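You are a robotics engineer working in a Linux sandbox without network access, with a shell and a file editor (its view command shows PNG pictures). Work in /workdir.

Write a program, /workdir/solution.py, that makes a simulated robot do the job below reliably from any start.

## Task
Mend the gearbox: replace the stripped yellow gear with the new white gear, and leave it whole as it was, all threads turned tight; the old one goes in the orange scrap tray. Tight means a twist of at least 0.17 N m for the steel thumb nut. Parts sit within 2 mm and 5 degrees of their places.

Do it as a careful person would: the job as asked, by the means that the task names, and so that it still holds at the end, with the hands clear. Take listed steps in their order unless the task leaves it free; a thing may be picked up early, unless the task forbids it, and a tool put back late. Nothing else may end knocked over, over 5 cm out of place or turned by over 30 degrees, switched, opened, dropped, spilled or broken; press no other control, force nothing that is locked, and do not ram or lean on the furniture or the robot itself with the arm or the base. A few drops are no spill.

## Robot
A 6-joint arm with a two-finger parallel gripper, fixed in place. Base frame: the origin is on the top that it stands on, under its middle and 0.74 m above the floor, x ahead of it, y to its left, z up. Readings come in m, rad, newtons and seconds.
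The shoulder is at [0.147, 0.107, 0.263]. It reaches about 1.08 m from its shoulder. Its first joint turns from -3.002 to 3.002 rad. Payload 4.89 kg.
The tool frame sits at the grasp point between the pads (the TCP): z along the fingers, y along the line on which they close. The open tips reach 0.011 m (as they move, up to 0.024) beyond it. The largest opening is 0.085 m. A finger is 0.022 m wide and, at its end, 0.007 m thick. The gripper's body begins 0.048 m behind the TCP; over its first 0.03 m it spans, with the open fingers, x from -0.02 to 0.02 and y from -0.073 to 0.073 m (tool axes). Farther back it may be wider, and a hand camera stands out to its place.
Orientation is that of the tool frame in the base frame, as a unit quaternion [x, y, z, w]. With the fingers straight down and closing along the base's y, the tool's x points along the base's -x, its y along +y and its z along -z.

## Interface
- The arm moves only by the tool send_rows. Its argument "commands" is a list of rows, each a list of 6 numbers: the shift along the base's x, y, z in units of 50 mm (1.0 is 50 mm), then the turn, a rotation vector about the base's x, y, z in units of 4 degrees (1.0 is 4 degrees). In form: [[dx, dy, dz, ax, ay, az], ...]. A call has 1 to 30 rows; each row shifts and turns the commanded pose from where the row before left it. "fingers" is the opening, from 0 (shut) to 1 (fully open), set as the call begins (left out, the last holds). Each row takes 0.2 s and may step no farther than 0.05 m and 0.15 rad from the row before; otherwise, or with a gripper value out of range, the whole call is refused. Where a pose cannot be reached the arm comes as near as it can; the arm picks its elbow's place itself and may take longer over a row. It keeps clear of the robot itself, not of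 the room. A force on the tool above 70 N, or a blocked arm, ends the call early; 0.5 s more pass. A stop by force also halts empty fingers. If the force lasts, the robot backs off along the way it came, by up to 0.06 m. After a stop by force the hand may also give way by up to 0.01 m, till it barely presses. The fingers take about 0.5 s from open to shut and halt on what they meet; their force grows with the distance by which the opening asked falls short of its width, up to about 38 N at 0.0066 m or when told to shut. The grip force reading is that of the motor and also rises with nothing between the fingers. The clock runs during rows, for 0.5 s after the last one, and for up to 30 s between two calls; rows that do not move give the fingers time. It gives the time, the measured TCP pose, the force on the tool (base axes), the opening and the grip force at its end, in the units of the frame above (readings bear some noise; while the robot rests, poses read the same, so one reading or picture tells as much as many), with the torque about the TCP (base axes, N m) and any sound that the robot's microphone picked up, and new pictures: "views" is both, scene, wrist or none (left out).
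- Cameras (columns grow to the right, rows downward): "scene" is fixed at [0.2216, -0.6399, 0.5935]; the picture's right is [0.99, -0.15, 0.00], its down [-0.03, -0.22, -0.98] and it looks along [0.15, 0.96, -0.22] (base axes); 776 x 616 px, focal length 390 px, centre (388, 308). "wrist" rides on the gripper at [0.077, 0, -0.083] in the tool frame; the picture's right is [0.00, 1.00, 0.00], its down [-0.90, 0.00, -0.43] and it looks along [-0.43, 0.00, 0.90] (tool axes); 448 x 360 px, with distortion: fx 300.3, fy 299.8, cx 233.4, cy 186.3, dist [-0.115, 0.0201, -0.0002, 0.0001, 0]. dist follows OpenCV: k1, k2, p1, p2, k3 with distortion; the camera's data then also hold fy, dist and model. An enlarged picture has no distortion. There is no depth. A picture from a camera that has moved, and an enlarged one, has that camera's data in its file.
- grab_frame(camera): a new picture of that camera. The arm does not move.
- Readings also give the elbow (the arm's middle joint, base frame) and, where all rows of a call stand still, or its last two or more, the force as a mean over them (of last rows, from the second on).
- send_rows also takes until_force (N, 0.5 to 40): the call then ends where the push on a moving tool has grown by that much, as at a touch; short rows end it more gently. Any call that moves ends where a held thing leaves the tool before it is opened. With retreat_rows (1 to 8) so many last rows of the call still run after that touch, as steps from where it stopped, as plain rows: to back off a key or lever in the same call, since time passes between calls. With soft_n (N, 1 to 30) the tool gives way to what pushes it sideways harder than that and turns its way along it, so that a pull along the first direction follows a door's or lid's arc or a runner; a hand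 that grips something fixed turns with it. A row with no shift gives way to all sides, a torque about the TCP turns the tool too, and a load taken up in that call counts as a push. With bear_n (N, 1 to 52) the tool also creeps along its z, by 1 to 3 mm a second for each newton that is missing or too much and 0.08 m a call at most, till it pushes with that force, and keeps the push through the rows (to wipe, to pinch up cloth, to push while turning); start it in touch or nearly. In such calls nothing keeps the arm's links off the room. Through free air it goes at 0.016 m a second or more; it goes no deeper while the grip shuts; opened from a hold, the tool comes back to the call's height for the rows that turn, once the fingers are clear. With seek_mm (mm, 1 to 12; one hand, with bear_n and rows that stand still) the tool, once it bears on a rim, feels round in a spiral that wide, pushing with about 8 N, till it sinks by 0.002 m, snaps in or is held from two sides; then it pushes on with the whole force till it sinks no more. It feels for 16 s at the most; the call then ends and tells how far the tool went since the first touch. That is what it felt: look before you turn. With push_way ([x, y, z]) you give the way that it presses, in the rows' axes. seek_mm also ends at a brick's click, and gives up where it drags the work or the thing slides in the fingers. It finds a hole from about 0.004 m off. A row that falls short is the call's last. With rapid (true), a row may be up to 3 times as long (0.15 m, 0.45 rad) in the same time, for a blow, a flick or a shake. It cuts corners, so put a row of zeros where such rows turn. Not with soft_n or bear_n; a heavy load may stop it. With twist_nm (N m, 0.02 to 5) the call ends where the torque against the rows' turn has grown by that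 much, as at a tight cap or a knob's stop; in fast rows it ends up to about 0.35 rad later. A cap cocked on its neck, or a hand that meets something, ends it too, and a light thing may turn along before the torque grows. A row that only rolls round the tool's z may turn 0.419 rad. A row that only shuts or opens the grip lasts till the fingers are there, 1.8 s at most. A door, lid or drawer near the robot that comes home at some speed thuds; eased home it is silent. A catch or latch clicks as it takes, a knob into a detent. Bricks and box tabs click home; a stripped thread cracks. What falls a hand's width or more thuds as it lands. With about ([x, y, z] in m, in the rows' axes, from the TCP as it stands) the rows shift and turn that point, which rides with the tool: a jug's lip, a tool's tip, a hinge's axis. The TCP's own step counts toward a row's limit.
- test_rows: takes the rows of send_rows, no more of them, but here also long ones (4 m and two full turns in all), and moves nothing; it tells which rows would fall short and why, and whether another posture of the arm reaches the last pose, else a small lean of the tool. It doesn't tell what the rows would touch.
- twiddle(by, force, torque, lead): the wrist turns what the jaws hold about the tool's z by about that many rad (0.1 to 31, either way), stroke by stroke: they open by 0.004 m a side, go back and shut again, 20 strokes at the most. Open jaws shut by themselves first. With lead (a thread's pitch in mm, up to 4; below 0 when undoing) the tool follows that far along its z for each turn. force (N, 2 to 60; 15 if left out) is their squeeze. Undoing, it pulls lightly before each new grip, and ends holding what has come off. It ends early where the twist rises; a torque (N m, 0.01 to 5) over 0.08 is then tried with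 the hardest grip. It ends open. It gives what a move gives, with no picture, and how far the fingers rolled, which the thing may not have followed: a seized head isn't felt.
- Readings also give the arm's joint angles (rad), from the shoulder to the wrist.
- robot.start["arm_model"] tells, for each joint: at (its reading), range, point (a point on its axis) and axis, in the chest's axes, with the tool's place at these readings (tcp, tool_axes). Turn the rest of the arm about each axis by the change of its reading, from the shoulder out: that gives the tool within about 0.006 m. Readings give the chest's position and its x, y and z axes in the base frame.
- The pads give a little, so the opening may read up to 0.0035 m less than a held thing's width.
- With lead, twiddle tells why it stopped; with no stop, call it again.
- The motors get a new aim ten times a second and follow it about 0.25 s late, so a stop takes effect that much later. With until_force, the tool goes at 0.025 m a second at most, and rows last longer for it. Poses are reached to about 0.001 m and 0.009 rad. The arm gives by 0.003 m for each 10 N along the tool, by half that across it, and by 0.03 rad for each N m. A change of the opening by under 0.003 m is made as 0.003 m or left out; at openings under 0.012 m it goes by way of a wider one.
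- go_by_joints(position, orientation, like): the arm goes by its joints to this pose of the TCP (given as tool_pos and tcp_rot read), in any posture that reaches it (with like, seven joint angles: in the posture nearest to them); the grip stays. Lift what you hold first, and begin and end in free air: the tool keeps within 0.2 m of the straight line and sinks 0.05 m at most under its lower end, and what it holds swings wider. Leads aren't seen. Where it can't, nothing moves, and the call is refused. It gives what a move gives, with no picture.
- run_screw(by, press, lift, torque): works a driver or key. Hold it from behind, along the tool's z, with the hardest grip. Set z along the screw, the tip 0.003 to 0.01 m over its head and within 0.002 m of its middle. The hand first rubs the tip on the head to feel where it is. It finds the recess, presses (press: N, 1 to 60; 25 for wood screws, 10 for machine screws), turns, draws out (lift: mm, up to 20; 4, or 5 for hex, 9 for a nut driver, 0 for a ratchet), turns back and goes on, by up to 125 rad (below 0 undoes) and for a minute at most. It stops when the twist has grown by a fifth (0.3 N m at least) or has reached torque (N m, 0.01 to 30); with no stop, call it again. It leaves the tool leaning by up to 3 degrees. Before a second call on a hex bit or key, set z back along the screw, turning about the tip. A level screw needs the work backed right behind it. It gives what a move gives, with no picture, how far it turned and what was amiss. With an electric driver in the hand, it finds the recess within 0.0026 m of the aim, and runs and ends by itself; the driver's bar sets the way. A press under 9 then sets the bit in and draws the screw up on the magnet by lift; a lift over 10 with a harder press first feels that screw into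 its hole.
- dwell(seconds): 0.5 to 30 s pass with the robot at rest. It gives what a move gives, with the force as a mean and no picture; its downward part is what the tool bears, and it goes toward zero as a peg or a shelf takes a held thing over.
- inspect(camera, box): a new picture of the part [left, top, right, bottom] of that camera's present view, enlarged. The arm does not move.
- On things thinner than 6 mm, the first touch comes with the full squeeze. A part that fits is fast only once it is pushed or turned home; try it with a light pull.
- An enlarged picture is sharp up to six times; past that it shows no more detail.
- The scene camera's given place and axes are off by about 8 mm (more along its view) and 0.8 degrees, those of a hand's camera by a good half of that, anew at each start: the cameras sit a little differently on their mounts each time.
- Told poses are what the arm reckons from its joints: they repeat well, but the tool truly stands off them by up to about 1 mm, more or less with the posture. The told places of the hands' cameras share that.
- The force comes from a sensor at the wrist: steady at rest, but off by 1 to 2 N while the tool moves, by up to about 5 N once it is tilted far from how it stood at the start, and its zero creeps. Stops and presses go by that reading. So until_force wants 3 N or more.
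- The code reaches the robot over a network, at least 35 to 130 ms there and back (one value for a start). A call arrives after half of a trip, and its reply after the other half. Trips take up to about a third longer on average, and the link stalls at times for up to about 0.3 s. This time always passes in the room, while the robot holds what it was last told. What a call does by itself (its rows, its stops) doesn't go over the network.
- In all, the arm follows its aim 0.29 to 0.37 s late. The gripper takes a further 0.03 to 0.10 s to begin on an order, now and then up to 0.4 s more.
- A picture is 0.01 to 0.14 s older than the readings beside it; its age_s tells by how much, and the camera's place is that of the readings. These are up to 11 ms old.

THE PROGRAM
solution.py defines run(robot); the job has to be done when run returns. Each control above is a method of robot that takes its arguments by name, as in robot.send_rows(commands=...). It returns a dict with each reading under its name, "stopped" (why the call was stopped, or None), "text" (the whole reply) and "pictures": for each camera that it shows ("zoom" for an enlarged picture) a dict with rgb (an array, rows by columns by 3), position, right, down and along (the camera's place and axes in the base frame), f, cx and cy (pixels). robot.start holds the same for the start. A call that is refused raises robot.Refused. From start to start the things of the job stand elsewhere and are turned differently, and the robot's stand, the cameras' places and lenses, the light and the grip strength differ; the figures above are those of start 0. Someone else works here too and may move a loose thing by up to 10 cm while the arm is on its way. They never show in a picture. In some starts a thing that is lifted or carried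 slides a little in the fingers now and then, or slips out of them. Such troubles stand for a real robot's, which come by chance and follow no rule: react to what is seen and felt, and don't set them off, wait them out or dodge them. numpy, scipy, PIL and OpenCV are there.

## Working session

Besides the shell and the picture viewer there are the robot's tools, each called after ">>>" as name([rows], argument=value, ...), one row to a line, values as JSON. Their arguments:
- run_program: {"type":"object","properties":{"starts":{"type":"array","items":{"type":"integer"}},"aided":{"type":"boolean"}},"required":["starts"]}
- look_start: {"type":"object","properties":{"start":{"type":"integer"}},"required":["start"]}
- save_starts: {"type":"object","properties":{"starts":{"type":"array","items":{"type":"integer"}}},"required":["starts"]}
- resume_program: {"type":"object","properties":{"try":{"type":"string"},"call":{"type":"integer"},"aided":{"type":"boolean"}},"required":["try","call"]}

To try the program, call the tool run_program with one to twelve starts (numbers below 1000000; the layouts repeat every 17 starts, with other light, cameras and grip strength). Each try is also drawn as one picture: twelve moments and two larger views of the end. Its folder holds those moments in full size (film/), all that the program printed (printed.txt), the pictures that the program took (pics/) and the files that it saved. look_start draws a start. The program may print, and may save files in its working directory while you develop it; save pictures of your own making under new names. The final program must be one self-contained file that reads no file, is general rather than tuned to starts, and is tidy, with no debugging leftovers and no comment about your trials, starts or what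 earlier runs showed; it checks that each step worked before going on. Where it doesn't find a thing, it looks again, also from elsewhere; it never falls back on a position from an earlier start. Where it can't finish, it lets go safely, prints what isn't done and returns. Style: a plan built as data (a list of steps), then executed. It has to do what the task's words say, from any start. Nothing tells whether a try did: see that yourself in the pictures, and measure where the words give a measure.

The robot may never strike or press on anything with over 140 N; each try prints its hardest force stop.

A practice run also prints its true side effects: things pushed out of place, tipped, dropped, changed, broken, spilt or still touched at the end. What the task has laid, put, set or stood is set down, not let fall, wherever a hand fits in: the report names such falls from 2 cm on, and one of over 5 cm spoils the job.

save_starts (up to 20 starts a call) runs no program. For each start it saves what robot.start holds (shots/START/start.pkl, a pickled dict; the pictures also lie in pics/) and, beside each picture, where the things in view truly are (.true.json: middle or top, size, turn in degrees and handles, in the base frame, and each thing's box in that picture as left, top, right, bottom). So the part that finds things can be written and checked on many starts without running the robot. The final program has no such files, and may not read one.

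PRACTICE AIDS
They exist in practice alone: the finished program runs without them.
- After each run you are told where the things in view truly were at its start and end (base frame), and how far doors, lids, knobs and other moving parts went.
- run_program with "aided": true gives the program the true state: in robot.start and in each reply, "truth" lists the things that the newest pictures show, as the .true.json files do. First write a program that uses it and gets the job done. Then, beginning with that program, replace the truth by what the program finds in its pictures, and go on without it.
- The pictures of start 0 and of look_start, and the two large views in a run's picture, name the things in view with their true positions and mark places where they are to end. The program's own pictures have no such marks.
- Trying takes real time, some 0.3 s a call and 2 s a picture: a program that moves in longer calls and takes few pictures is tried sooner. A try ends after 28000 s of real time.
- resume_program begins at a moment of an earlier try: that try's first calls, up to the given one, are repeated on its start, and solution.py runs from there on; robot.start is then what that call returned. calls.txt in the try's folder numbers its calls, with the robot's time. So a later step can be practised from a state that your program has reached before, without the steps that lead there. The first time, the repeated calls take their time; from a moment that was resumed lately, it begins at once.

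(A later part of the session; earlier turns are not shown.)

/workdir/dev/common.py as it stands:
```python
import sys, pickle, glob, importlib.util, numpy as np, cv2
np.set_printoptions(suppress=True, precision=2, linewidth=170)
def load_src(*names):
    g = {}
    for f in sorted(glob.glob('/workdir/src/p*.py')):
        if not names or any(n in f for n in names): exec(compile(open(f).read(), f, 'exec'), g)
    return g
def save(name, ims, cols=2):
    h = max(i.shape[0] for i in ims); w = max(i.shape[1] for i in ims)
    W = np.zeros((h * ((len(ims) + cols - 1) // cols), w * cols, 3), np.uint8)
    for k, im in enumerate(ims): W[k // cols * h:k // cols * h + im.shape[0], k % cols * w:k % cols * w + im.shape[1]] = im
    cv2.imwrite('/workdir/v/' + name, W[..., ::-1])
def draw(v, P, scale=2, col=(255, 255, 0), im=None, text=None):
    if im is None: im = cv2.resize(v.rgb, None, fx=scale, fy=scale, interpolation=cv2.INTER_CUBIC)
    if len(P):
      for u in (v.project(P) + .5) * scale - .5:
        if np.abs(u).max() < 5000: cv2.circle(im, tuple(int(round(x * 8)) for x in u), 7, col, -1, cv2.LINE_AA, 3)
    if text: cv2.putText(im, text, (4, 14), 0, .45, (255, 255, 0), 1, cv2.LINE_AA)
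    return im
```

```bash
cd /workdir && cat src/p3_arm.py
```

```text
# ---------------------------------------------------------------- the arm and its camera

DOWN = np.diag([-1.0, 1.0, -1.0, 1.0])      # turns an upright pose into a tool pose with the fingers down, and back
TRAVEL = 137.0                              # at this height the tool and what it holds clear all on the board
FULL_OPENING = 85.0
WRIST_RANGE = 2.95


class Mishap(Exception):
    """Something didn't go as meant; the step can be tried afresh."""


class OutOfReach(Mishap):
    """The arm fell short of a pose."""


class Stuck(Exception):
    """The job can't go on."""


def hand_yaw(tool):
    return yaw_of(tool @ DOWN)


def azimuth(matrix):
    return np.arctan2(matrix[1, 3], matrix[0, 3])


def tip_reach(opening):
    """How far the fingertips stand out beyond the TCP: the fingers swing on 57 mm links."""
    return np.sqrt(57.15 ** 2 - (opening / 2 - 4.9) ** 2) - 33.35


def hand_points(opening):
    """Points on the outside of the hand, its camera and the wrist, in the tool frame."""
    half = opening / 2
    layers = [(11, half, tip_reach(opening)), (11, half + 8, tip_reach(opening)), (11, half + 13, 0),
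              (14, half + 24, -20), (20, half + 32, -48), (20, half / 2, -48)]
    points = [(x, side * y, z) for width, y, z in layers for x in (-width, 0, width) for side in (-1, 1)]
    points += [(x, y, -60) for x in (60, 80, 100) for y in (-22, 0, 22)]
    return np.vstack([points, ring(-110, 62, points=12)[:, :3]])


def clearance(points, bodies):
    """The least distance from the points to the bodies or to anything under them."""
    least = np.inf
    for place, solids in bodies:
        local = mapped(inverse(place), points)
        for solid in solids:
            offset = local - solid.middle
            beyond = np.column_stack([np.abs(offset[:, :2]), offset[:, 2]]) - solid.half
            if solid.round:
                beyond = np.column_stack([np.linalg.norm(offset[:, :2], axis=1) - solid.half[0], beyond[:, 2]])
            least = min(least, (np.linalg.norm(np.maximum(beyond, 0), axis=1) + np.minimum(beyond.max(1), 0)).min())
    return least


class Arm:
    def __init__(self, robot):
        self.robot = robot
        self.reading = robot.start
        self.aim = self.tool        # the commanded pose
        self.held = None
        self.mount = np.eye(4)
        self.lens = View(robot.start['pictures']['wrist'], self.mount)
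        self.camera = inverse(self.tool) @ self.lens.told

    @property
    def tool(self):
        return pose(1000 * np.array(self.reading['tool_pos']), Rotation.from_quat(self.reading['tcp_rot']).as_rotvec())

    @property
    def opening(self):
        return 1000 * self.reading['gripper_width']

    def check_hold(self):
        if self.held and self.opening < self.held.width - 5:
            part, self.held = self.held, None
            raise Mishap(f'the {part.name} slipped out of the fingers')

    def rows(self, poses):
        return [np.append((end - start)[:3, 3] / 50, np.degrees(turn_between(start, end)) / 4).tolist()
                for start, end in zip([self.aim, *poses], poses)]

    def reaches(self, poses):
        return 'would fall short' not in self.robot.test_rows(commands=self.rows(poses))

    def follow(self, poses, **options):
        """Run through the poses, one a row; true if the arm was stopped on the way."""
        for start in range(0, len(poses), 30):
            batch = poses[start:start + 30]
            self.reading = self.robot.send_rows(commands=self.rows(batch), **options)
            self.aim = batch[-1]
            short = 'out of reach' in self.reading['text']
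            if short or self.reading['stopped']:
                self.aim = self.tool
                break
        self.check_hold()
        if short:
            raise OutOfReach('the arm could not reach where it was sent')
        return bool(self.reading['stopped'])

    def wrist_angle(self, target):
        """About where the last joint would stand with the tool at the target."""
        swing = wrapped(azimuth(target) - azimuth(self.aim))
        return wrapped(self.reading['joint angles'][-1] + swing - hand_yaw(target) + hand_yaw(self.aim))

    def move(self, target, step=35.0):
        """Go straight to the target through free air, turning the way that the wrist allows."""
        start = self.aim
        spin = self.reading['joint angles'][-1] + wrapped(azimuth(target) - azimuth(start)) - self.wrist_angle(target)
        shift, lean = target[:3, 3] - start[:3, 3], turn_between(start, level(yaw=-spin) @ target)
        count = int(1.3 * max(np.linalg.norm(shift) / step, (abs(spin) + np.linalg.norm(lean)) / 0.14)) + 2
        paces = np.minimum(np.minimum(np.arange(count), np.arange(count)[::-1]) + 1, 1 + count / 6)
        poses = []
        for share in np.cumsum(paces) / paces.sum():
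            poses.append(level(yaw=share * spin) @ pose(turn=share * lean) @ start)
            poses[-1][:3, 3] = start[:3, 3] + share * shift
        if self.follow(poses + [target]):
            raise Mishap(f'the arm was stopped: {self.reading["stopped"]}')
        drift = inverse(self.aim) @ self.tool
        self.aim = self.aim @ pose(0.3 * drift[:3, 3], 0.3 * turn_between(np.eye(4), drift))

    def feel(self, target, step, force):
        """Creep to a target that is turned like the tool; true if it met this force on the way."""
        start = self.aim
        shift, turn = target[:3, 3] - start[:3, 3], turn_between(start, target)
        count = int(max(np.linalg.norm(shift) / step, np.linalg.norm(turn) / 0.05)) + 1
        shares = np.arange(1, count + 1) / count
        poses = [pose(start[:3, 3] + share * shift, share * turn) @ pose(-start[:3, 3]) @ start for share in shares]
        return self.follow(poses + [target], until_force=force)

    def wiggle(self, radius):
        """Press down lightly and circle, so that a held part finds its way past an edge."""
        circle = ring(-1.5, radius, points=8)[:, :3].tolist()
        self.follow([level(*shift) @ self.aim for shift in [circle[0]] + 2 * circle + [(0, 0, -1.5)]], until_force=14)

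    def rise(self, height=TRAVEL, step=25.0):
        if self.aim[2, 3] < height - 3:
            self.move(lifted(self.aim, height - self.aim[2, 3]), step)

    def travel(self, target):
        """Up, across and down to the target."""
        height = max(TRAVEL, target[2, 3])
        self.rise(height)
        above = lifted(target, height - target[2, 3])
        self.move(above, 25.0 if self.held else 40.0)
        if height > target[2, 3] + 0.5:
            self.move(target, 25.0)

    def swing(self, target):
        """Go by the joints to a target high above the tables; false if there is no way."""
        self.rise(target[2, 3])
        try:
            self.reading = self.robot.go_by_joints(position=(target[:3, 3] / 1000).tolist(),
                                                   orientation=Rotation.from_matrix(target[:3, :3]).as_quat().tolist(),
                                                   like=list(self.reading['joint angles']))
        except self.robot.Refused:
            return False
        self.aim = self.tool if self.reading['stopped'] else target
        return True

    def set_fingers(self, opening):
        self.held = None
        self.follow([self.aim] * 4, fingers=min(1.0, opening / FULL_OPENING))

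    def twiddle(self, **options):
        self.reading = self.robot.twiddle(**options)
        self.aim = self.tool
        return self.reading['stopped'] or ''

    def gaze(self, point, distance, yaw, lean):
        """The tool pose, at this yaw and lean, from which the camera has the point in the middle of its picture."""
        tool = level(yaw=yaw) @ pose(turn=(0, lean, 0)) @ DOWN
        tool[:3, 3] = np.asarray(point) - mapped(tool @ self.camera, distance * UP)
        return tool

    def view(self, picture):
        half = self.opening / 2
        fingers = [block(0, side * (half + 12), -60, tip_reach(self.opening), 11.5, 12.5) for side in (-1, 1)]
        return View(picture, self.mount, [(self.tool, fingers)])

    def look(self):
        return self.view(self.robot.grab_frame(camera='wrist')['pictures']['wrist'])

    def zoom(self, point, radius):
        """An enlarged picture of all within the radius of a point."""
        lens = self.lens
        lens.told, lens.mount = self.tool @ self.camera, self.mount
        share = np.clip(2 * radius * lens.focal[1] / np.linalg.norm(point - lens.frame[:3, 3]) / lens.size[1], 1 / 6, 1)
        size = np.rint(share * lens.size)
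        corner = np.clip(np.rint(lens.project(point) - size / 2), 0, lens.size - size)
        box = [int(value) for value in (*corner, *(corner + size))]
        return self.view(self.robot.inspect(camera='wrist', box=box)['pictures']['zoom'])
```

```bash
cd /workdir && sed -n 1,330p src/p4_job.py
```

```text
# ---------------------------------------------------------------- the job

TIP_GAP = 2.0           # fingertips stay this far above the underside of what they grip
MARGIN = 14.0           # the fingers come down this much wider than the part,
TIGHT_MARGIN = 6.0      # or this much where there is little room
GAPS = (18, 10, 3)      # round the parts laid aside: the widest that there is room for
PITCH = 1.0             # of the thumb nuts' thread
TIGHT = 0.24            # N m
MAP_CELL, MAP_CELLS = 2.0, 200
ATTEMPTS = 8

# tool: its pose; offset: how far along the part it grips; room: the least distance from the hand to other things
Grip = namedtuple('Grip', 'tool opening offset room')


def grip_height(part):
    return TIP_GAP + (1.0 if part.threaded else 0.0) + tip_reach(part.width)


class Job:
    def __init__(self, robot):
        self.robot = robot
        self.arm = Arm(robot)
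        self.housing = None                 # its pose; the origin is on the table under its middle
        self.bench = None                   # the housing's pose at the outset, which the board's map is drawn in
        self.facing = 0.0                   # the hand's usual yaw in the housing: 0 or pi
        self.seated = [YELLOW, *STACK]
        self.loose = {}                     # the pose where each loose part was last seen
        self.kept = {}                      # the spot kept free for each part that is yet to come off
        self.offset = 0.0                   # how far from its middle the held part is gripped
        self.tray = None
        self.board = None                   # for each cell of the map, whether it is bare board
        self.in_reach = {}                  # for points of the board, whether the arm gets there
        self.backdrop = []                  # what may stand behind the board
        self.snags = []                     # what the fingers have met while reaching for the present part

    # ---- what is where

    def place_of(self, part):
        return self.housing @ part.seat if part in self.seated else self.loose.get(part)

    def bodies(self, without=None):
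        parts = [part for part in (*self.seated, *self.loose) if part is not without]
        bodies = [(self.housing, HOUSING.solids)] + [(self.place_of(part), part.shape.solids) for part in parts]
        return bodies + ([] if self.tray is None else [(self.tray, TRAY.solids)])

    def over(self, place, yaw=None):
        """The tool at travel height above a pose, at its usual yaw unless one is given."""
        yaw = yaw_of(self.housing) + self.facing if yaw is None else yaw
        return level(place[0, 3], place[1, 3], max(TRAVEL, place[2, 3] + 50), yaw) @ DOWN

    def holding(self, part, offset=0.0):
        """The tool's pose in a part that it grips at the usual yaw."""
        return level(offset, 0, grip_height(part), self.facing) @ DOWN

    def held_place(self):
        """Where the held part is if it hasn't slid in the fingers."""
        return self.arm.tool @ inverse(self.holding(self.arm.held, self.offset))

    def bare(self, points):
        """Which of these points lay over bare board at the outset."""
        cells = np.rint(mapped(inverse(self.bench), points)[:, :2] / MAP_CELL).astype(int) + MAP_CELLS
        return self.board[tuple(np.clip(cells, 0, 2 * MAP_CELLS).T[::-1])]

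    def overview(self, x, y=-20.0, yaw=0.0):
        """A picture from high above this point of the board."""
        point = mapped(self.bench, (x, y, BOARD_TOP))
        with suppress(OutOfReach):
            self.arm.travel(self.arm.gaze(point, 340, yaw_of(self.bench) + self.facing + yaw, 0.2))
        return self.arm.look()

    def overviews(self, near=None):
        """Pictures of the whole board, beginning near a pose, and then again from other sides."""
        stations = [(0.0, -20.0), (220.0, -20.0), (-220.0, -20.0)]
        if near is not None:
            x, y, _ = mapped(inverse(self.bench), near[:3, 3])
            stations.insert(0, (np.clip(x, -260, 260), np.clip(y, -140, 20)))
        for x, y in stations:
            yield mapped(self.bench, (x, y, 0)), self.overview(x, y)
        for x in (0.0, 220.0, -220.0):
            yield mapped(self.bench, (x, -60, 0)), self.overview(x, -60.0, np.pi / 2)

    def find_housing(self):
        """Measure the housing's pose from where the hand is; look further afield if it has been moved."""
        arm = self.arm
        for attempt in range(4):
            view = self.overview(0.0, yaw=0.5 * (attempt - 2)) if attempt > 1 else arm.look()
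            if arm.held:
                view.bodies.append((self.held_place(), arm.held.shape.solids))
            reach, span = (12, 0.14) if attempt == 0 else (130, np.pi / 2)
            place = search(view, HOUSING, self.housing, reach, turns(HOUSING, 1.0, span), 1.0)[0][1]
            stack = [(place @ part.seat, part.shape.solids) for part in self.seated]
            place = fit([view], HOUSING, place, bodies=stack)
            score = view.agreement(HOUSING, place, stack)
            dev('housing', self, view, HOUSING, place, score)
            if score > 0.5:
                moved, self.housing = apart(place, self.housing), place
                return attempt < 2 and moved < 12
        raise Stuck('the gearbox is not to be seen')

    def come_over(self, part):
        """Bring the hand above a part's seat, measuring the housing afresh on the way."""
        ahead = np.cos(self.facing)
        station = level(ahead * min(ahead * part.seat[0, 3], -11))      # from here the camera sees the near end too
        for _ in range(4):
            self.arm.travel(self.over(self.housing @ station))
            if self.find_housing():
                return self.arm.travel(self.over(self.housing @ part.seat))
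        raise Stuck('the gearbox does not stay in one place')

    def examine(self, part, guess, reach, thorough=False):
        """The part's pose if an enlarged picture shows it near the guess, or else None."""
        view = self.arm.zoom(mapped(guess, part.rim * UP), radius_of(part.shape) + reach + 4)
        bodies = self.bodies(without=part)
        guesses = [guess, guess @ level(yaw=np.pi)] if part is COVER and thorough else [guess]
        score, place = max((pin_down(view, part, each, reach, bodies=bodies) for each in guesses), key=first)
        if score > 0.35:
            loose_score, loose_place = pin_down(view, part, place, 1.5, FREE, bodies)
            if loose_score > score + 0.12:
                score, place = loose_score, loose_place
        if thorough and score < part.sure + 0.15:
            heights = np.arange(max(0.0, guess[2, 3] - 28), guess[2, 3] + 35, 14)
            score, place = max([(score, place)] + [hunt(view, part, each, heights) for each in guesses], key=first)
        dev('examine ' + part.name, self, view, part.shape, place, score)
        return place if score > part.sure else None

    def sits(self, part):
        """Whether the part is on its seat, seen with the hand above it."""
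        seat = self.housing @ part.seat
        place = self.examine(part, seat, 4)
        return (place is not None and np.linalg.norm(place[:3, 3] - seat[:3, 3]) < 1.5 and tilt_of(place) < 0.07
                and (part is not COVER or abs(wrapped(yaw_of(place) - yaw_of(seat))) < 0.05))

    def look_for(self, part):
        """Search the board, and the gearbox too, for a loose part."""
        for centre, view in self.overviews(self.loose.get(part)):
            taken = [mapped(self.place_of(other), other.rim * UP)
                     for other in (*self.seated, *self.loose) if other is not part and other is not COVER]
            spots = spot_parts(view, part, centre, (BOARD_TOP, 45, 80), taken)
            dev('spots ' + part.name, self, view, part.rough, spots[0], 0)
            for spot in spots[:3]:
                place = self.examine(part, spot, 12, thorough=True)
                if place is not None:
                    self.loose[part] = place
                    return
        raise Stuck(f'the {part.name} is not to be seen')

    def locate(self, part):
        """Come above a part and measure its pose there."""
        if part in self.seated:
            self.come_over(part)
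            if self.sits(part):
                return self.housing @ part.seat
            self.loose[part] = self.place_of(part)
            self.seated.remove(part)
        for searched in (False, True, True):
            if searched:
                self.look_for(part)
            guess = self.loose[part]
            self.arm.travel(self.over(guess, hand_yaw(self.best_grip(part, guess).tool)))
            place = self.examine(part, guess, 10, thorough=searched)
            if place is not None:
                self.loose[part] = place
                return place
        raise Stuck(f'the {part.name} is not to be seen from near by')

    def find_tray(self):
        near = None if self.tray is None else level(*self.tray[:2, 3], 0, yaw_of(self.bench) + self.facing) @ level(70)
        for _, view in self.overviews(near):
            tray = spot_tray(view)
            if tray is not None:
                dev('tray', self, view, TRAY, tray, view.agreement(TRAY, tray))
                self.tray = tray
                return
        raise Stuck('the scrap tray is not to be seen')

    def in_hand(self):
        """The held part's pose in the tool frame."""
        arm, part, guess = self.arm, self.arm.held, self.held_place()
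        view = arm.zoom(mapped(guess, part.rim * UP), min(radius_of(part.shape), 45) + 8)
        score, place = max((pin_down(view, part, lifted(guess, -drop), 7, FREE) for drop in (0, 3)), key=first)
        if score < part.sure + 0.1:
            heights = guess[2, 3] - np.array([0, 5])
            score, place = max((score, place), hunt(view, part, guess, heights, 8, 0.3), key=first)
        dev('in hand ' + part.name, self, view, part.shape, place, score)
        return inverse(arm.tool) @ place if score > part.sure else None

    # ---- taking and laying down

    def best_grip(self, part, place):
        """The square grip on a loose part that has room for the hand and is nearest to the usual one."""
        if part is COVER:
            usual, stiffness = self.facing, 100
            ways = [(offset, 0.0) for offset in range(-60, 61, 10)] + [(0, turn) for turn in (-0.2, -0.1, 0.1, 0.2)]
        else:
            usual, stiffness = self.facing + yaw_of(self.housing) - yaw_of(place), 1
            ways = [(0, turn) for turn in np.radians(np.arange(-165, 181, 15))]
        obstacles, rated = self.bodies(without=part) + self.backdrop + self.snags, []
        for (offset, turn), margin in product(ways, (MARGIN, TIGHT_MARGIN)):
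            tool, opening = place @ level(offset, 0, grip_height(part), usual + turn) @ DOWN, part.width + margin
            room = clearance(mapped(tool, hand_points(opening)), obstacles)
            tips = [(x, side * (opening / 2 + y), tip_reach(opening))
                    for x in range(-12, 13, 3) for y in (2, 5, 8) for side in (-1, 1)]
            merit = (10 * min(room, 1.5) + min(room, 8) + margin + 20 * self.bare(mapped(tool, tips)).mean()
                     - abs(offset) / 2 - stiffness * abs(turn) - 40 * abs(tool[2, 1]))
            rated.append((abs(self.arm.wrist_angle(tool)) < WRIST_RANGE, merit, Grip(tool, opening, offset, room)))
        return max(rated, key=itemgetter(0, 1))[2]

    def drag_clear(self, part, place):
        """Press the shut fingers on a flat part that they have no room round, and slide it away from what is near."""
        arm, obstacles = self.arm, self.bodies(without=part) + self.snags
        outline = mapped(place, part.shape.edges[:, :3] * (1, 1, 0))
        shift = max(ring(0, 30, points=12)[:, :3],
                    key=lambda shift: np.mean([clearance(piece + shift, obstacles) for piece in np.array_split(outline, 8)]))
        tool = level(*mapped(place, part.rim * UP) + tip_reach(0) * UP, yaw_of(self.housing) + self.facing) @ DOWN
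        arm.set_fingers(0)
        arm.travel(lifted(tool, 15))
        if arm.feel(lifted(tool, -5), 1, 4):
            arm.feel(lifted(arm.aim, -2), 1, 15)
            arm.feel(level(*shift) @ arm.aim, 2, 15)
            self.loose[part], self.snags = level(*shift) @ place, []
        dev('dragged', self)
        arm.rise()

    def close_in(self, tool):
        """Bring the open fingers down round a part."""
        arm = self.arm
        arm.travel(tool @ level(z=-30))
        if arm.feel(tool, 4, 8) or (inverse(tool) @ arm.tool)[2, 3] < -2:
            tips = [arm.tool @ level(0, side * (arm.opening / 2 + 4), tip_reach(arm.opening)) for side in (-1, 1)]
            self.snags += [(tip @ DOWN, [block(0, 0, -5, 1, 8, 4)]) for tip in tips]
            raise Mishap('the fingers met something on their way down')

    def take(self, part):
        """Find a part, grip it and lift it clear."""
        arm = self.arm
        place = self.locate(part)
        stud = self.stud_under(part, place)
        if stud or part in self.seated:
            grip = Grip(place @ self.holding(part), part.width + MARGIN, 0.0, np.inf)
        else:
            grip = self.best_grip(part, place)
        dev('grip offset %d opening %d room %.1f' % (grip.offset, grip.opening, grip.room), self)
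        if part is COVER and grip.room < 1:
            self.drag_clear(part, place)
            raise Mishap(f'the fingers had no room round the {part.name}')
        arm.set_fingers(grip.opening)
        if stud:
            self.unscrew(part, stud, place[2, 3])
        else:
            self.close_in(grip.tool)
            arm.set_fingers(0)
        if abs(arm.opening - part.width) > 3:
            raise Mishap(f'the fingers missed the {part.name}')
        dev('gripped ' + part.name, self)
        arm.held, self.offset, self.snags = part, grip.offset, []
        self.loose[part] = place
        if part in self.seated:
            self.seated.remove(part)
        arm.rise(max(TRAVEL, arm.aim[2, 3] + 20), 12.0)
        del self.loose[part]

    def reachable(self, x, y):
        """Whether the arm can work all round this point of the board."""
        corners = list(product(*[(40 * ((value - 20) // 40), 40 * ((value - 20) // 40) + 80) for value in (x, y)]))
        for corner in corners:
            if corner not in self.in_reach:
                tool = self.over(self.bench @ level(*corner))
                self.in_reach[corner] = self.arm.reaches([tool, lifted(tool, 30 - TRAVEL)])
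            if not self.in_reach[corner]:
                return False
        return True

    def free_spot(self, part, gap, avoid=()):
        """The pose nearest to its seat where a part lies on bare board with this gap round it and the fingers."""
        half = np.array([radius_of(part.shape) + 2, part.width / 2 + 16])
        bare = cv2.erode(self.board.astype(np.uint8), np.ones(2 * (half[::-1] / MAP_CELL).astype(int) + 1))
        grid = [(x, y) for x in range(-280, 281, 10) for y in range(-200, 201, 10)
                if bare[int(y / MAP_CELL) + MAP_CELLS, int(x / MAP_CELL) + MAP_CELLS]]
        footprint = [(x * half[0], y * half[1], 0) for x in np.linspace(-1, 1, 13) for y in np.linspace(-1, 1, 9)]
        points = np.vstack([footprint, mapped(self.holding(part), hand_points(part.width + MARGIN))])
        obstacles = self.bodies(without=part) + self.backdrop + [(spot, [drum(0, 0, 30, 30)]) for spot in avoid]
        obstacles += [(spot, other.shape.solids) for other, spot in self.kept.items() if other is not part]
        for x, y in sorted(grid, key=lambda point: apart(self.bench @ level(*point), self.housing @ part.seat)):
            spot = self.bench @ level(x, y, BOARD_TOP)
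            if clearance(mapped(spot, points), obstacles) > gap and self.reachable(x, y):
                return spot
        return None

    def set_down(self, part, spot, leeway=5.5):
        """Lower the held part on to a spot and let go; false, and still holding it, if something lies there."""
        arm = self.arm
        tool = spot @ self.holding(part, self.offset)
        arm.travel(lifted(tool, 36))
        if arm.feel(lifted(tool, 10), 4, 8) or not arm.feel(lifted(tool, -4), 1, 4):
            return False
        dev('touch %.1f ' % (arm.tool[2, 3] - tool[2, 3]) + part.name, self)
        if arm.tool[2, 3] > tool[2, 3] + leeway:
            return False
        arm.set_fingers(part.width + 10)
        self.loose[part] = spot
        arm.rise()
        return True

    def lay_aside(self, part):
        self.arm.travel(self.over(level(*self.arm.aim[:2, 3])))
        avoid = []
        while len(avoid) < 5:
            spot = next((spot for gap in GAPS if (spot := self.free_spot(part, gap, avoid)) is not None), None)
            if spot is None:
                break
            if self.set_down(part, spot, 5.5 + 2 * len(avoid)):
                self.kept.pop(part, None)
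                return
            avoid.append(spot)
        raise Stuck(f'there is no room on the board for the {part.name}')

    # ---- shafts and threads

    def stud_under(self, part, place):
        """The nut's seat if this part is a nut that stands on a stud."""
        seats = [nut for nut in (FIRST_NUT, SECOND_NUT) if apart(self.housing @ nut.seat, place) < 4]
        return seats[0] if part.threaded and seats and place[2, 3] > 70 else None

    def grip_nut(self, stud, height):
        """Bring the open fingers round a nut whose underside is at this height on the stud."""
        self.come_over(stud)
        self.close_in(self.housing @ level(stud.seat[0, 3], 0, height + grip_height(stud), self.facing) @ DOWN)
```

```bash
cd /workdir && sed -n '331,$p' src/p4_job.py; cat dev/build.py dev/x_inject.py
```

```text
    def unscrew(self, part, stud, height):
        for _ in range(6):
            self.grip_nut(stud, height)
            reason = self.arm.twiddle(by=-15, force=30, lead=-PITCH)
            dev('undo', self)
            if self.arm.reading['finger_force'] > 5 and abs(self.arm.opening - part.width) < 3:
                return
            height = min(height + PITCH * 15 / (2 * np.pi), part.entry - 3)
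            if part in self.seated:
                self.seated.remove(part)
            self.loose[part] = self.housing @ level(stud.seat[0, 3], 0, height)
        raise Mishap(f'the {part.name} did not come off ({reason})')

    def screw_tight(self, part, height):
        """Turn a nut that rests on its stud, with its underside at this height, till a fresh grip finds it tight."""
        for _ in range(8):
            reason = self.arm.twiddle(by=15, force=20, lead=PITCH, torque=TIGHT)
            rolled = float(self.arm.reading['fingers rolled'])
            dev('do up', self)
            if 'twist' in reason and rolled < 1.5:
                return
            height = max(height - PITCH * rolled / (2 * np.pi), part.seat[2, 3])
            self.loose[part] = self.housing @ level(part.seat[0, 3], 0, height)
            self.grip_nut(part, height)
        raise Mishap(f'the {part.name} did not come tight')

    def slide_on(self, part, tool):
        """Slide the held part down its shaft, to where the tool has this pose; true if it got there."""
        arm = self.arm
        depth = part.entry - part.seat[2, 3]
        arm.move(lifted(tool, depth + 6), 10.0)
        goal = lifted(tool, 6.5) if part.threaded else tool
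        for push in range(5):
            if push:
                arm.wiggle(0.5 + 0.4 * push)
            ahead = lifted(arm.aim, goal[2, 3] - arm.aim[2, 3])
            mouth = lifted(ahead, depth - 6)
            if arm.aim[2, 3] < mouth[2, 3] + 1 or part.threaded or not arm.feel(mouth, 1, 6 + push):
                arm.feel(lifted(ahead, -4), 1 if depth < 20 else 2, 6 + push)
            dev('push %d %.1f ' % (push, arm.tool[2, 3] - goal[2, 3]) + part.name, self)
            if arm.tool[2, 3] < goal[2, 3] + 1.2:
                return bool(arm.reading['stopped'])
        return False

    def put_on(self, part):
        """Put the held part on its seat and let go of it, or for a nut, rest it on its stud; true if that worked."""
        arm = self.arm
        for _ in range(0 if self.offset else 3):
            self.come_over(part)
            held = self.in_hand()
            if held is None or tilt_of(DOWN @ held) > 0.045 or abs(held[0, 3]) > 7:
                return False
            twist = 0.0 if part.threaded else wrapped(yaw_of(DOWN @ held) + self.facing, part.shape.period)
            tool = self.housing @ part.seat @ level(yaw=self.facing - twist) @ DOWN @ pose(-held[:3, 3])
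            if self.slide_on(part, tool):
                return True
            arm.rise(step=10.0)
        return False

    # ---- the steps of the plan

    def find_gearbox(self):
        arm = self.arm
        scene = View(self.robot.start['pictures']['scene'], np.eye(4))
        patches = [np.median(scene.on_level(pixels, BOARD_TOP), axis=0)
                   for pixels in blobs(tints(scene.image)['green'], 800)[:3]]
        points = [point for point in patches if 300 < np.linalg.norm(point[:2]) < 900]
        points += list(polar(550, np.radians([0, -45, -90, -135, 45, 90, 135]), BOARD_TOP, 0)[:, :3])
        arm.set_fingers(FULL_OPENING)
        for point in points:
            if not arm.swing(arm.gaze(point, 460, np.arctan2(point[1], point[0]), 0.3)):
                continue
            view = arm.look()
            self.housing = spot_gearbox(view)
            if self.housing is not None:
                dev('gearbox', self, view, GEARBOX, self.housing, 0)
                self.facing = 0.0 if abs(wrapped(yaw_of(self.housing) - azimuth(self.housing))) < np.pi / 2 else np.pi
                return
        raise Stuck('the gearbox is not to be seen')

    def learn_camera(self):
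        arm, yaw = self.arm, yaw_of(self.housing) + self.facing
        arm.move(lifted(self.over(self.housing), arm.aim[2, 3] - TRAVEL))
        views = []
        for turn, lean, height in ((0, 0.45, 170), (0, -0.35, 155), (-1.5, 0, 150), (1.5, 0, 150), (0, 0, 150)):
            arm.move(level(*self.housing[:2, 3], height, yaw + turn) @ pose(turn=(0, lean, 0)) @ DOWN)
            views.append(arm.look())
        mount, housing = calibrate(views, self.housing)
        for view in views:
            dev('calibrate', self, view, GEARBOX, housing, view.agreement(GEARBOX, housing))
        if min(view.agreement(GEARBOX, housing) for view in views) < 0.6:
            self.find_gearbox()
            raise Mishap('the views of the gearbox did not agree')
        arm.mount, self.housing, self.bench = mount, housing, housing

    def survey_board(self):
        x, y = np.meshgrid(*[np.arange(-MAP_CELLS, MAP_CELLS + 1) * MAP_CELL] * 2)
        points = mapped(self.bench, np.column_stack([x.ravel(), y.ravel(), np.full(x.size, BOARD_TOP)]))
        plain, specks, green, patch = np.zeros(x.shape, bool), np.zeros(x.shape, bool), None, np.ones((3, 3))
        for _, view in islice(self.overviews(), 3):
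            colours = view.plan(self.bench, BOARD_TOP, MAP_CELLS, MAP_CELL)
            seen, light = cv2.erode(view.shows(points).reshape(x.shape).astype(np.uint8), np.ones((7, 7))) > 0, colours.sum(2)
            if green is None:
                green = np.median(chroma(colours)[seen & (np.abs(x) < 140) & (np.abs(y) < 110)], axis=0)
            plain |= seen & (np.linalg.norm(chroma(colours) - green, axis=2) < 0.03)
            specks |= seen & (cv2.morphologyEx(light, cv2.MORPH_GRADIENT, patch) > 0.3 * light)
            if self.tray is None:
                self.tray = spot_tray(view)
        self.board = (cv2.morphologyEx(plain.astype(np.uint8), cv2.MORPH_CLOSE, patch) > 0) & ~specks
        columns, rows = blobs(self.board, 1)[0].T
        self.backdrop = [(self.bench, [block(0, y[rows, columns].max() + 112, 0, 300, 500, 100)])]
        dev('board', self)
        if self.tray is None:
            self.find_tray()

    def plan_spots(self):
        self.arm.travel(self.over(self.housing))
        for gap in GAPS:
            self.kept = {}
            for part in sorted(STACK, key=lambda part: -radius_of(part.shape)):
                spot = self.free_spot(part, gap)
                if spot is not None:
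                    self.kept[part] = spot
            dev('gap %d: ' % gap + str({part.name[:5]: (inverse(self.bench) @ spot)[:2, 3].round().tolist() for part, spot in self.kept.items()}), self)
            if len(self.kept) == len(STACK):
                return
        raise Stuck('there is too little room on the board for the parts')

    def remove(self, part):
        self.take(part)
        self.lay_aside(part)
        place = self.examine(part, self.loose[part], 8)
        if place is None:
            raise Mishap(f'the {part.name} does not lie where it was put')
        self.loose[part] = place

    def scrap(self, part):
        self.take(part)
        self.find_tray()
        yaw = yaw_of(self.housing) + wrapped(yaw_of(self.tray) - yaw_of(self.housing), np.pi / 2)
        if not self.set_down(part, level(*self.tray[:2, 3], TRAY_FLOOR, yaw)):
            raise Mishap('something is in the way in the tray')
        place = self.examine(part, self.loose[part], 10)
        self.find_tray()
        if place is None or apart(place, self.tray) > 30:
            raise Mishap(f'the {part.name} does not lie in the tray')

    def install(self, part):
        arm = self.arm
        self.take(part)
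        if not self.put_on(part):
            raise Mishap(f'the {part.name} did not go on')
        if part.threaded:
            arm.held = None
            self.loose[part] = lifted(self.housing @ part.seat, 6.5)
            self.screw_tight(part, part.seat[2, 3] + 6.5)
        arm.set_fingers(part.width + 12)
        self.loose[part] = self.housing @ part.seat
        self.come_over(part)
        if not self.sits(part):
            raise Mishap(f'the {part.name} is not seated')
        del self.loose[part]
        self.seated.append(part)

    def withdraw(self):
        self.arm.rise(260)
        self.arm.set_fingers(FULL_OPENING)

    # ---- when a step goes wrong

    def recover(self, part):
        """Get the hand empty and clear, ready for another go."""
        arm = self.arm
        if arm.held:
            self.lay_aside(arm.held)
        elif part is not None:
            if self.place_of(part) is None:
                self.loose[part] = level(*arm.aim[:2, 3], BOARD_TOP, yaw_of(self.housing))
            arm.set_fingers(part.width + TIGHT_MARGIN)
        arm.rise()

    def let_go(self):
        """Put down whatever is in the hand, if need be where it is, and draw back."""
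        arm = self.arm
        with suppress(Mishap, Stuck):
            self.recover(None)
        if arm.held:
            with suppress(Mishap):
                arm.feel(lifted(arm.aim, -arm.aim[2, 3]), 2, 5)
        arm.set_fingers(arm.opening + 10)
        arm.rise(260)

    def carry_out(self, action, part):
        for attempt in range(ATTEMPTS):
            try:
                if attempt:
                    self.recover(part)
                return action(self) if part is None else action(self, part)
            except Mishap as mishap:
                print(f'{mishap}; trying again')
                dev('mishap', self)
        raise Stuck('it kept going wrong')


def make_plan():
    """The steps in their order: what each is called, what does it, and the part that it is about."""
    plan = [('find the gearbox', Job.find_gearbox, None),
            ('measure the wrist camera on it', Job.learn_camera, None),
            ('map the board and find the scrap tray', Job.survey_board, None),
            (f'find the {WHITE.name}', Job.look_for, WHITE),
            ('choose where to lay the parts', Job.plan_spots, None)]
    plan += [(f'take the {part.name} off', Job.remove, part) for part in reversed(STACK)]
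    plan += [(f'put the {YELLOW.name} in the scrap tray', Job.scrap, YELLOW)]
    plan += [(f'put the {part.name} on', Job.install, part) for part in (WHITE, *STACK)]
    return plan + [('draw the hand back', Job.withdraw, None)]


def run(robot):
    job, plan = Job(robot), make_plan()
    for index, (name, action, part) in enumerate(plan):
        try:
            dev('step ' + name, job)
            job.carry_out(action, part)
        except (Stuck, robot.Refused) as trouble:
            print(f'Gave up: {trouble}. Not done: ' + '; '.join(step[0] for step in plan[index:]))
            with suppress(Mishap, robot.Refused):
                job.let_go()
            return
    print('The gearbox is mended.')
import sys, glob, re
src = ''.join(open(f).read() for f in sorted(glob.glob('/workdir/src/p*.py')))
if len(sys.argv) > 1 and sys.argv[1] == 'final':
    src = re.sub(r'^ *for view in views:\n *dev\(.*\n', '', src, flags=re.M)
    src = re.sub(r'^ *dev\(.*\n', '', src, flags=re.M)
else:
    src += open('/workdir/dev/devhook.py').read()
    for extra in sys.argv[1:]: src += '\n' + open(extra).read()
src = re.sub(r'\n{4,}', '\n\n\n', src)
open('/workdir/solution.py', 'w').write(src)
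compile(src, 'solution.py', 'exec'); print(src.count('\n'), 'lines')
_rng = []
_follow, _slide = Arm.follow, Job.slide_on
_drops = {}
def _r(arm):
    if not _rng: _rng.append(np.random.default_rng(int(abs(arm.robot.start['tool_pos'][0]) * 1e4)))
    return _rng[0]
def follow(self, poses, **options):
    rng = _r(self)
    if self.held and not options and apart(poses[-1], self.aim) > 60 and _drops.get(self.held.name, 0) < 1 and rng.random() < P_DROP:
        k = int(rng.integers(0, len(poses) - 1)); part = self.held
        _drops[part.name] = 1
        if k: _follow(self, poses[:k])
        with open('log.txt', 'a') as f: f.write('INJECT drop %s at %s\n' % (part.name, self.aim[:3, 3].round()))
        self.held = None
        _follow(self, poses[k:k + 3], fingers=(part.width + 4) / 85)
        _follow(self, [self.aim] * 3, fingers=0)
        self.held = part; self.check_hold(); return False
    return _follow(self, poses, **options)
def slide_on(self, part, tool):
    rng = _r(self.arm)
    if rng.random() < P_OFF:
        a = rng.random() * 6.283; d = 0.7 + 0.8 * rng.random(); tool = level(d * np.cos(a), d * np.sin(a)) @ tool
        with open('log.txt', 'a') as f: f.write('INJECT offset %.1f %.1f\n' % (d * np.cos(a), d * np.sin(a)))
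    return _slide(self, part, tool)
Arm.follow, Job.slide_on = follow, slide_on
P_DROP, P_OFF = 0.25, 0.6
_print = print
def print(*a):
    with open('log.txt', 'a') as f: f.write('PRINT ' + ' '.join(map(str, a))[:150] + '\n')
    if 'again' not in a[0]: _print(a[0][:110])
```

```bash
cd /workdir && ls runs | tail -20; cat dev/devhook.py; cat dev/show.py; cat dev/sub.py
```

```text
017_start101
017_start102
017_start103
017_start104
017_start105
017_start106
017_start107
017_start108
017_start109
017_start110
017_start111
017_start112
018_start113
018_start114
018_start115
018_start116
018_start117
018_start118
018_start127
018_start129


import pickle
_n = [0]
_log = []
def _f(a, k=1): return '[' + ' '.join('%.*f' % (k, x) for x in a) + ']'
def dev(tag, job, view=None, shape=None, place=None, score=None):
    arm = job.arm; r = arm.reading; T = arm.tool @ DOWN
    line = '%6.1f %s' % (r['clock'], tag)
    if view is not None:
        _n[0] += 1
        line += ' #%d s=%.2f at %s yaw %.1f tilt %.1f' % (_n[0], score, _f(place[:3, 3]), np.degrees(yaw_of(place)), np.degrees(tilt_of(place)))
        if 'hand' in tag: line += ' rel ' + _f((inverse(arm.tool) @ place)[:3, 3], 2) + _f(np.degrees((inverse(T) @ place)[:2, 2]))
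        if 'calib' in tag: line += ' mount ' + _f(view.mount[:3, 3]) + _f(np.degrees(turn_between(np.eye(4), view.mount)), 2)
        state = {k: v for k, v in vars(view).items() if k not in ('image', 'flow', 'bodies', 'rgb')}
        state['png'] = cv2.imencode('.png', view.rgb)[1]
        state['bodies'] = [(p, [tuple(s) for s in ss]) for p, ss in view.bodies]
        pickle.dump(dict(view=state, tag=tag, edges=shape.edges, place=place, score=score, tool=arm.tool, housing=job.housing, seated=[p.name for p in job.seated], loose={p.name: v for p, v in job.loose.items()}), open('v%03d.pkl' % _n[0], 'wb'))
    elif not tag.startswith('step'):
        line += ' tcp %s yaw %.1f lean %s F %s M %s w %.1f ff %.0f %s' % (_f(T[:3, 3]), np.degrees(yaw_of(T)), _f(np.degrees(T[:2, 2]), 2), _f(r['force']), _f(r['moment'], 2), arm.opening, r['finger_force'], (r['stopped'] or '')[:70])
        line += ' ' + ' '.join(x for x in r['text'].split('\n') if any(k in x for k in ('rolled', 'strokes', 'sound', 'heard')))
    with open('log.txt', 'a') as f: f.write(line + '\n')
    if tag == 'board': cv2.imwrite('board.png', job.board[::-1].astype(np.uint8) * 255)
    if tag == 'mishap':
        _n[0] += 1
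        rep = job.robot.grab_frame(camera='wrist')
        cv2.imwrite('mishap%03d.png' % _n[0], rep['pictures']['wrist']['rgb'][..., ::-1])
        with open('log.txt', 'a') as f:
            for t in rep.get('truth') or []: f.write('        truth %s %s yaw %s tilt %s\n' % (t['name'], t.get('centre'), t.get('yaw'), t.get('tilt')))
import sys; sys.path.insert(0,'/workdir/dev')
from common import *
g=load_src(); globals().update({k:v for k,v in g.items() if k not in ('save','draw')})
def V(run,n):
    d=pickle.load(open(f'/workdir/runs/{run}/v{n:03d}.pkl','rb')); s=d['view']
    v=View.__new__(View); v.__dict__.update({k:x for k,x in s.items() if k not in('png','bodies')})
    v.rgb=cv2.imdecode(s['png'],1); v.bodies=[(p,[Solid(*x) for x in ss]) for p,ss in s['bodies']]
    v.image=cv2.GaussianBlur(v.rgb.astype(np.float32),(0,0),0.6); v.flow=edge_flow(v.rgb.astype(np.float32))
    return v,d
if __name__=='__main__':
    ims=[]
    for a in sys.argv[3:]:
        run,n=a.split(':')
        if n.startswith('m'):
            im=cv2.imread(f'/workdir/runs/{run}/mishap{int(n[1:]):03d}.png')[...,::-1].copy(); cv2.putText(im,a,(4,14),0,.45,(255,255,0),1,cv2.LINE_AA); ims.append(im); continue
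        v,d=V(run,int(n)); sc=448/v.rgb.shape[1]
        ims.append(draw(v,mapped(d['place'],d['edges'][::2,:3]),sc,text='%s %s %.2f'%(a,d['tag'],d['score'])))
    save(sys.argv[1],ims,int(sys.argv[2]))
def sub(path, old, new):
    path = '/workdir/src/' + {'0': 'p0_head.py', '1': 'p1_shapes.py', '2': 'p2_vision.py', '3': 'p3_arm.py', '4': 'p4_job.py'}[str(path)]
    s = open(path).read(); assert s.count(old) == 1, (path, old, s.count(old)); open(path, 'w').write(s.replace(old, new))
```

```bash
cd /workdir/runs && for s in 113 114 115 116 117 118 127 129; do echo "=== $s"; grep -E "INJECT drop|PRINT|gap |dragged" 018_start$s/log.txt | cut -c1-150; done
```

```text
=== 113
  53.9 gap 18: {'blue ': [-0.0, -100.0], 'black': [140.0, -60.0], 'alumi': [-140.0, 0.0], 'steel': [140.0, 60.0], 'red d': [-120.0, -100.0], 'first': 
INJECT drop red disc at [558.  91. 137.]
PRINT the red disc slipped out of the fingers; trying again
INJECT drop black gear at [570.  93. 137.]
PRINT the black gear slipped out of the fingers; trying again
PRINT the black gear does not lie where it was put; trying again
PRINT the black gear does not lie where it was put; trying again
PRINT the black gear does not lie where it was put; trying again
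PRINT the black gear does not lie where it was put; trying again
PRINT the black gear does not lie where it was put; trying again
PRINT the black gear does not lie where it was put; trying again
PRINT the black gear does not lie where it was put; trying again
PRINT Gave up: it kept going wrong. Not done: take the black gear off; put the yellow gear in the scrap tray; put the white gear on; put the black gea
=== 114
  65.2 gap 18: {'blue ': [0.0, -100.0], 'black': [140.0, -60.0], 'alumi': [-140.0, 0.0], 'steel': [150.0, 60.0], 'red d': [-120.0, -100.0], 'first': [
INJECT drop blue cover at [545.  86. 137.]
PRINT the blue cover slipped out of the fingers; trying again
INJECT drop black gear at [650.  52. 137.]
PRINT the black gear slipped out of the fingers; trying again
PRINT the black gear does not lie where it was put; trying again
PRINT the black gear did not go on; trying again
PRINT the black gear did not go on; trying again
PRINT the black gear did not go on; trying again
PRINT the black gear did not go on; trying again
PRINT the black gear did not go on; trying again
PRINT the black gear did not go on; trying again
PRINT the black gear slipped out of the fingers; trying again
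PRINT the black gear did not go on; trying again
PRINT Gave up: it kept going wrong. Not done: put the black gear on; put the aluminium gear on; put the steel gear on; put the blue cover on; put the 
=== 115
  69.8 gap 18: {'blue ': [0.0, -100.0], 'black': [140.0, -60.0], 'alumi': [-140.0, -0.0], 'steel': [140.0, 60.0], 'red d': [-120.0, -100.0], 'first': 
INJECT drop first thumb nut at [438. 136. 137.]
PRINT the first thumb nut slipped out of the fingers; trying again
PRINT the first thumb nut slipped out of the fingers; trying again
=== 116
  68.3 gap 18: {'blue ': [0.0, -100.0], 'black': [140.0, -60.0], 'alumi': [-140.0, -0.0], 'steel': [150.0, 60.0], 'red d': [-120.0, -100.0], 'first': 
INJECT drop white gear at [539.  95. 137.]
PRINT the white gear slipped out of the fingers; trying again
PRINT Gave up: the white gear is not to be seen. Not done: put the white gear on; put the black gear on; put the aluminium gear on; put the steel gear
=== 117
  51.6 gap 18: {'blue ': [-0.0, -100.0], 'black': [160.0, 60.0], 'alumi': [-140.0, 0.0], 'steel': [120.0, -130.0], 'red d': [-120.0, -100.0], 'first':
INJECT drop first thumb nut at [463.  83. 137.]
PRINT the first thumb nut slipped out of the fingers; trying again
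PRINT the arm could not reach where it was sent; trying again
PRINT the arm could not reach where it was sent; trying again
PRINT the arm could not reach where it was sent; trying again
PRINT the arm could not reach where it was sent; trying again
PRINT the arm could not reach where it was sent; trying again
PRINT the arm could not reach where it was sent; trying again
PRINT the arm could not reach where it was sent; trying again
PRINT Gave up: it kept going wrong. Not done: take the first thumb nut off; take the blue cover off; take the steel gear off; take the aluminium gear 
=== 118
  52.5 gap 18: {'blue ': [-0.0, -100.0], 'black': [120.0, -100.0], 'alumi': [-140.0, 0.0], 'steel': [140.0, 60.0], 'red d': [-120.0, -100.0], 'first':
INJECT drop second thumb nut at [646. 109. 137.]
PRINT the second thumb nut slipped out of the fingers; trying again
=== 127
  66.9 gap 18: {'blue ': [0.0, -100.0], 'black': [140.0, -60.0], 'alumi': [-140.0, 0.0], 'steel': [150.0, 60.0], 'red d': [-120.0, -100.0], 'first': [
INJECT drop first thumb nut at [396.  37. 137.]
PRINT the first thumb nut slipped out of the fingers; trying again
INJECT drop black gear at [665.  51. 137.]
PRINT the black gear slipped out of the fingers; trying again
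INJECT drop second thumb nut at [540.  94. 137.]
PRINT the second thumb nut slipped out of the fingers; trying again
PRINT The gearbox is mended.
=== 129
  50.7 gap 18: {'blue ': [140.0, -100.0], 'black': [-140.0, 60.0], 'alumi': [260.0, 0.0], 'steel': [260.0, -80.0], 'red d': [140.0, 60.0], 'first': [1
  50.7 gap 10: {'blue ': [140.0, -90.0], 'black': [140.0, 70.0], 'alumi': [-140.0, 60.0], 'steel': [200.0, 60.0], 'red d': [240.0, 0.0], 'first': [240
INJECT drop steel gear at [ 115. -574.  137.]
PRINT the steel gear slipped out of the fingers; trying again
PRINT Gave up: the steel gear is not to be seen. Not done: take the steel gear off; take the aluminium gear off; take the black gear off; put the yell
```

```bash
cd /workdir/runs && for s in 113 114 116 117 127 129; do echo "=== $s"; grep -E "INJECT offset|push [0-9]" 018_start$s/log.txt | cut -c1-60 | awk '{printf "%s | ", $0} END {print ""}' | sed 's/tcp[^|]*//g; s/  */ /g' | cut -c1-1200; done; ls 018_start113 | head -20; ls 018_start113/pics | head
```

```text
=== 113

=== 114
INJECT offset 0.5 0.8 | 902.1 push 0 -0.2 white gear | 
=== 116

=== 117

=== 127
 793.8 push 0 -0.8 white gear | 867.5 push 0 -0.3 black gear | INJECT offset 0.3 0.9 | 903.7 push 0 -0.7 aluminium gear | 939.2 push 0 -0.4 steel gear | 973.3 push 0 8.4 blue cover | 980.6 push 1 -0.7 blue cover | INJECT offset -0.7 0.0 | 1012.4 push 0 -0.7 first thumb nut | 1258.6 push 0 -0.6 second thumb nut | INJECT offset -0.3 1.0 | 1481.8 push 0 -0.6 red disc | 
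=== 129

board.png
calls.txt
film
film.png
log.txt
mishap011.png
mishap045.png
mishap051.png
mishap057.png
mishap063.png
mishap069.png
mishap075.png
mishap081.png
mishap087.png
pics
printed.txt
solution.py
v001.pkl
v002.pkl
v003.pkl
000_scene.json
000_scene.png
000_wrist.json
000_wrist.png
004_wrist.json
004_wrist.png
008_wrist.json
008_wrist.png
011_wrist.json
011_wrist.png
```

```bash
cd /workdir && for s in 113 114 115 116 117 118 129; do echo $s $(ls runs/018_start$s | grep mishap | tr '\n' ' ') $(ls runs/018_start$s | grep pkl | tail -1); done; grep -A22 "INJECT drop black" runs/018_start113/log.txt | cut -c1-170
```

```text
113 mishap011.png mishap045.png mishap051.png mishap057.png mishap063.png mishap069.png mishap075.png mishap081.png mishap087.png v086.pkl
114 mishap030.png mishap044.png mishap052.png mishap071.png mishap075.png mishap079.png mishap083.png mishap087.png mishap091.png mishap093.png mishap097.png v096.pkl
115 mishap027.png mishap032.png v039.pkl
116 mishap046.png v075.pkl
117 mishap023.png mishap028.png mishap030.png mishap032.png mishap034.png mishap036.png mishap038.png mishap040.png v039.pkl
118 mishap017.png v020.pkl
129 mishap029.png v058.pkl
INJECT drop black gear at [570.  93. 137.]
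PRINT the black gear slipped out of the fingers; trying again
 714.9 mishap tcp [616.4 70.2 137.2] yaw 0.2 lean [-0.00 -0.00] F [1.1 0.5 0.0] M [-0.09 0.13 0.01] w 0.0 ff 31  
        truth new white gear [0.778, 0.126, 0.017] yaw -113.0 tilt 0
        truth black gear [0.628, 0.003, 0.017] yaw 123.0 tilt 180
        truth aluminium gear [0.405, 0.094, 0.017] yaw 0.0 tilt 0
        truth steel output gear [0.685, 0.156, 0.022] yaw 0.0 tilt 0
        truth blue gear cover [0.546, -0.005, 0.012] yaw 0.0 tilt 0
        truth red output disc [0.426, -0.006, 0.013] yaw -18.0 tilt 0
        truth steel thumb nut [0.375, 0.024, 0.015] yaw -81.0 tilt 0
        truth steel thumb nut [0.656, -0.034, 0.015] yaw -81.0 tilt 0
        truth stripped yellow gear [0.533, 0.095, 0.05] yaw 0.0 tilt 0
        truth gear scrap None yaw 0.0 tilt None
        truth gearbox housing [0.545, 0.095, 0.053] yaw 0.0 tilt 0
        truth green work board [0.545, 0.075, 0.009] yaw 0.0 tilt 0
        truth gearbox leaflet [0.52, 0.375, 0.133] yaw 6.0 tilt 0
        truth orange scrap tray [0.305, 0.165, 0.021] yaw 0.0 tilt 0
 719.1 examine black gear #46 s=0.03 at [613.1 60.6 8.0] yaw 1.8 tilt 0.0
 724.4 spots black gear #47 s=0.00 at [617.1 11.2 45.0] yaw 0.0 tilt 0.0
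 724.4 examine black gear #48 s=0.54 at [627.4 3.2 17.0] yaw -6.7 tilt 10.3
 730.8 examine black gear #49 s=0.53 at [627.9 2.8 15.8] yaw -6.9 tilt 10.5
 730.8 grip offset 0 opening 59 room 5.1 tcp [627.5 3.0 137.5] yaw -14.4 lean [0.20 -0.26] F [0.9 1.1 -0.1] M [-0.16 0.08 -0.01] w 51.2 ff 0  
 743.5 gripped black gear tcp [624.2 4.6 38.5] yaw -14.5 lean [-10.05 3.24] F [0.3 1.4 -0.2] M [-0.16 0.00 -0.04] w 45.2 ff 43  
```

```bash
cd /workdir && python dev/show.py f18.png 4 018_start113:48 018_start113:49 018_start113:m87 018_start114:m71 018_start114:m97 018_start115:m32 018_start116:m46 018_start116:60 018_start117:m28 018_start118:m17 018_start129:m29 018_start129:35; for s in 114 115 116 117 118 129; do echo == $s; grep -E "truth" runs/018_start$s/log.txt | grep -vE "tilt (0|None)$" | uniq; done
```

```text
== 114
        truth black gear [0.651, 0.053, 0.022] yaw -1.0 tilt 13
        truth black gear [0.651, 0.052, 0.022] yaw 0.0 tilt 13
        truth black gear [0.651, 0.053, 0.022] yaw 0.0 tilt 13
        truth aluminium gear [0.563, 0.094, 0.124] yaw -45.0 tilt 1
        truth black gear [0.651, 0.053, 0.022] yaw 0.0 tilt 13
        truth aluminium gear [0.563, 0.094, 0.123] yaw -45.0 tilt 1
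        truth black gear [0.651, 0.053, 0.022] yaw 0.0 tilt 13
        truth aluminium gear [0.563, 0.094, 0.123] yaw -45.0 tilt 1
        truth black gear [0.651, 0.053, 0.022] yaw 1.0 tilt 13
        truth aluminium gear [0.563, 0.095, 0.124] yaw -45.0 tilt 1
        truth black gear [0.651, 0.053, 0.022] yaw 1.0 tilt 13
        truth aluminium gear [0.563, 0.094, 0.124] yaw -45.0 tilt 1
        truth black gear [0.651, 0.053, 0.022] yaw 1.0 tilt 13
        truth aluminium gear [0.563, 0.095, 0.124] yaw -45.0 tilt 1
        truth black gear [0.651, 0.053, 0.022] yaw 1.0 tilt 13
        truth aluminium gear [0.563, 0.094, 0.124] yaw -44.0 tilt 1
== 115
        truth steel thumb nut [0.439, 0.14, 0.018] yaw -82.0 tilt 31
        truth steel thumb nut [0.391, 0.254, 0.012] yaw 90.0 tilt 91
== 116
        truth new white gear [0.548, 0.093, 0.064] yaw 105.0 tilt 90
== 117
        truth steel thumb nut [0.443, 0.08, 0.02] yaw -92.0 tilt 147
== 118
        truth steel thumb nut [0.728, 0.171, 0.02] yaw 100.0 tilt 90
== 129
        truth steel output gear [0.098, -0.626, 0.02] yaw 32.0 tilt 130
```

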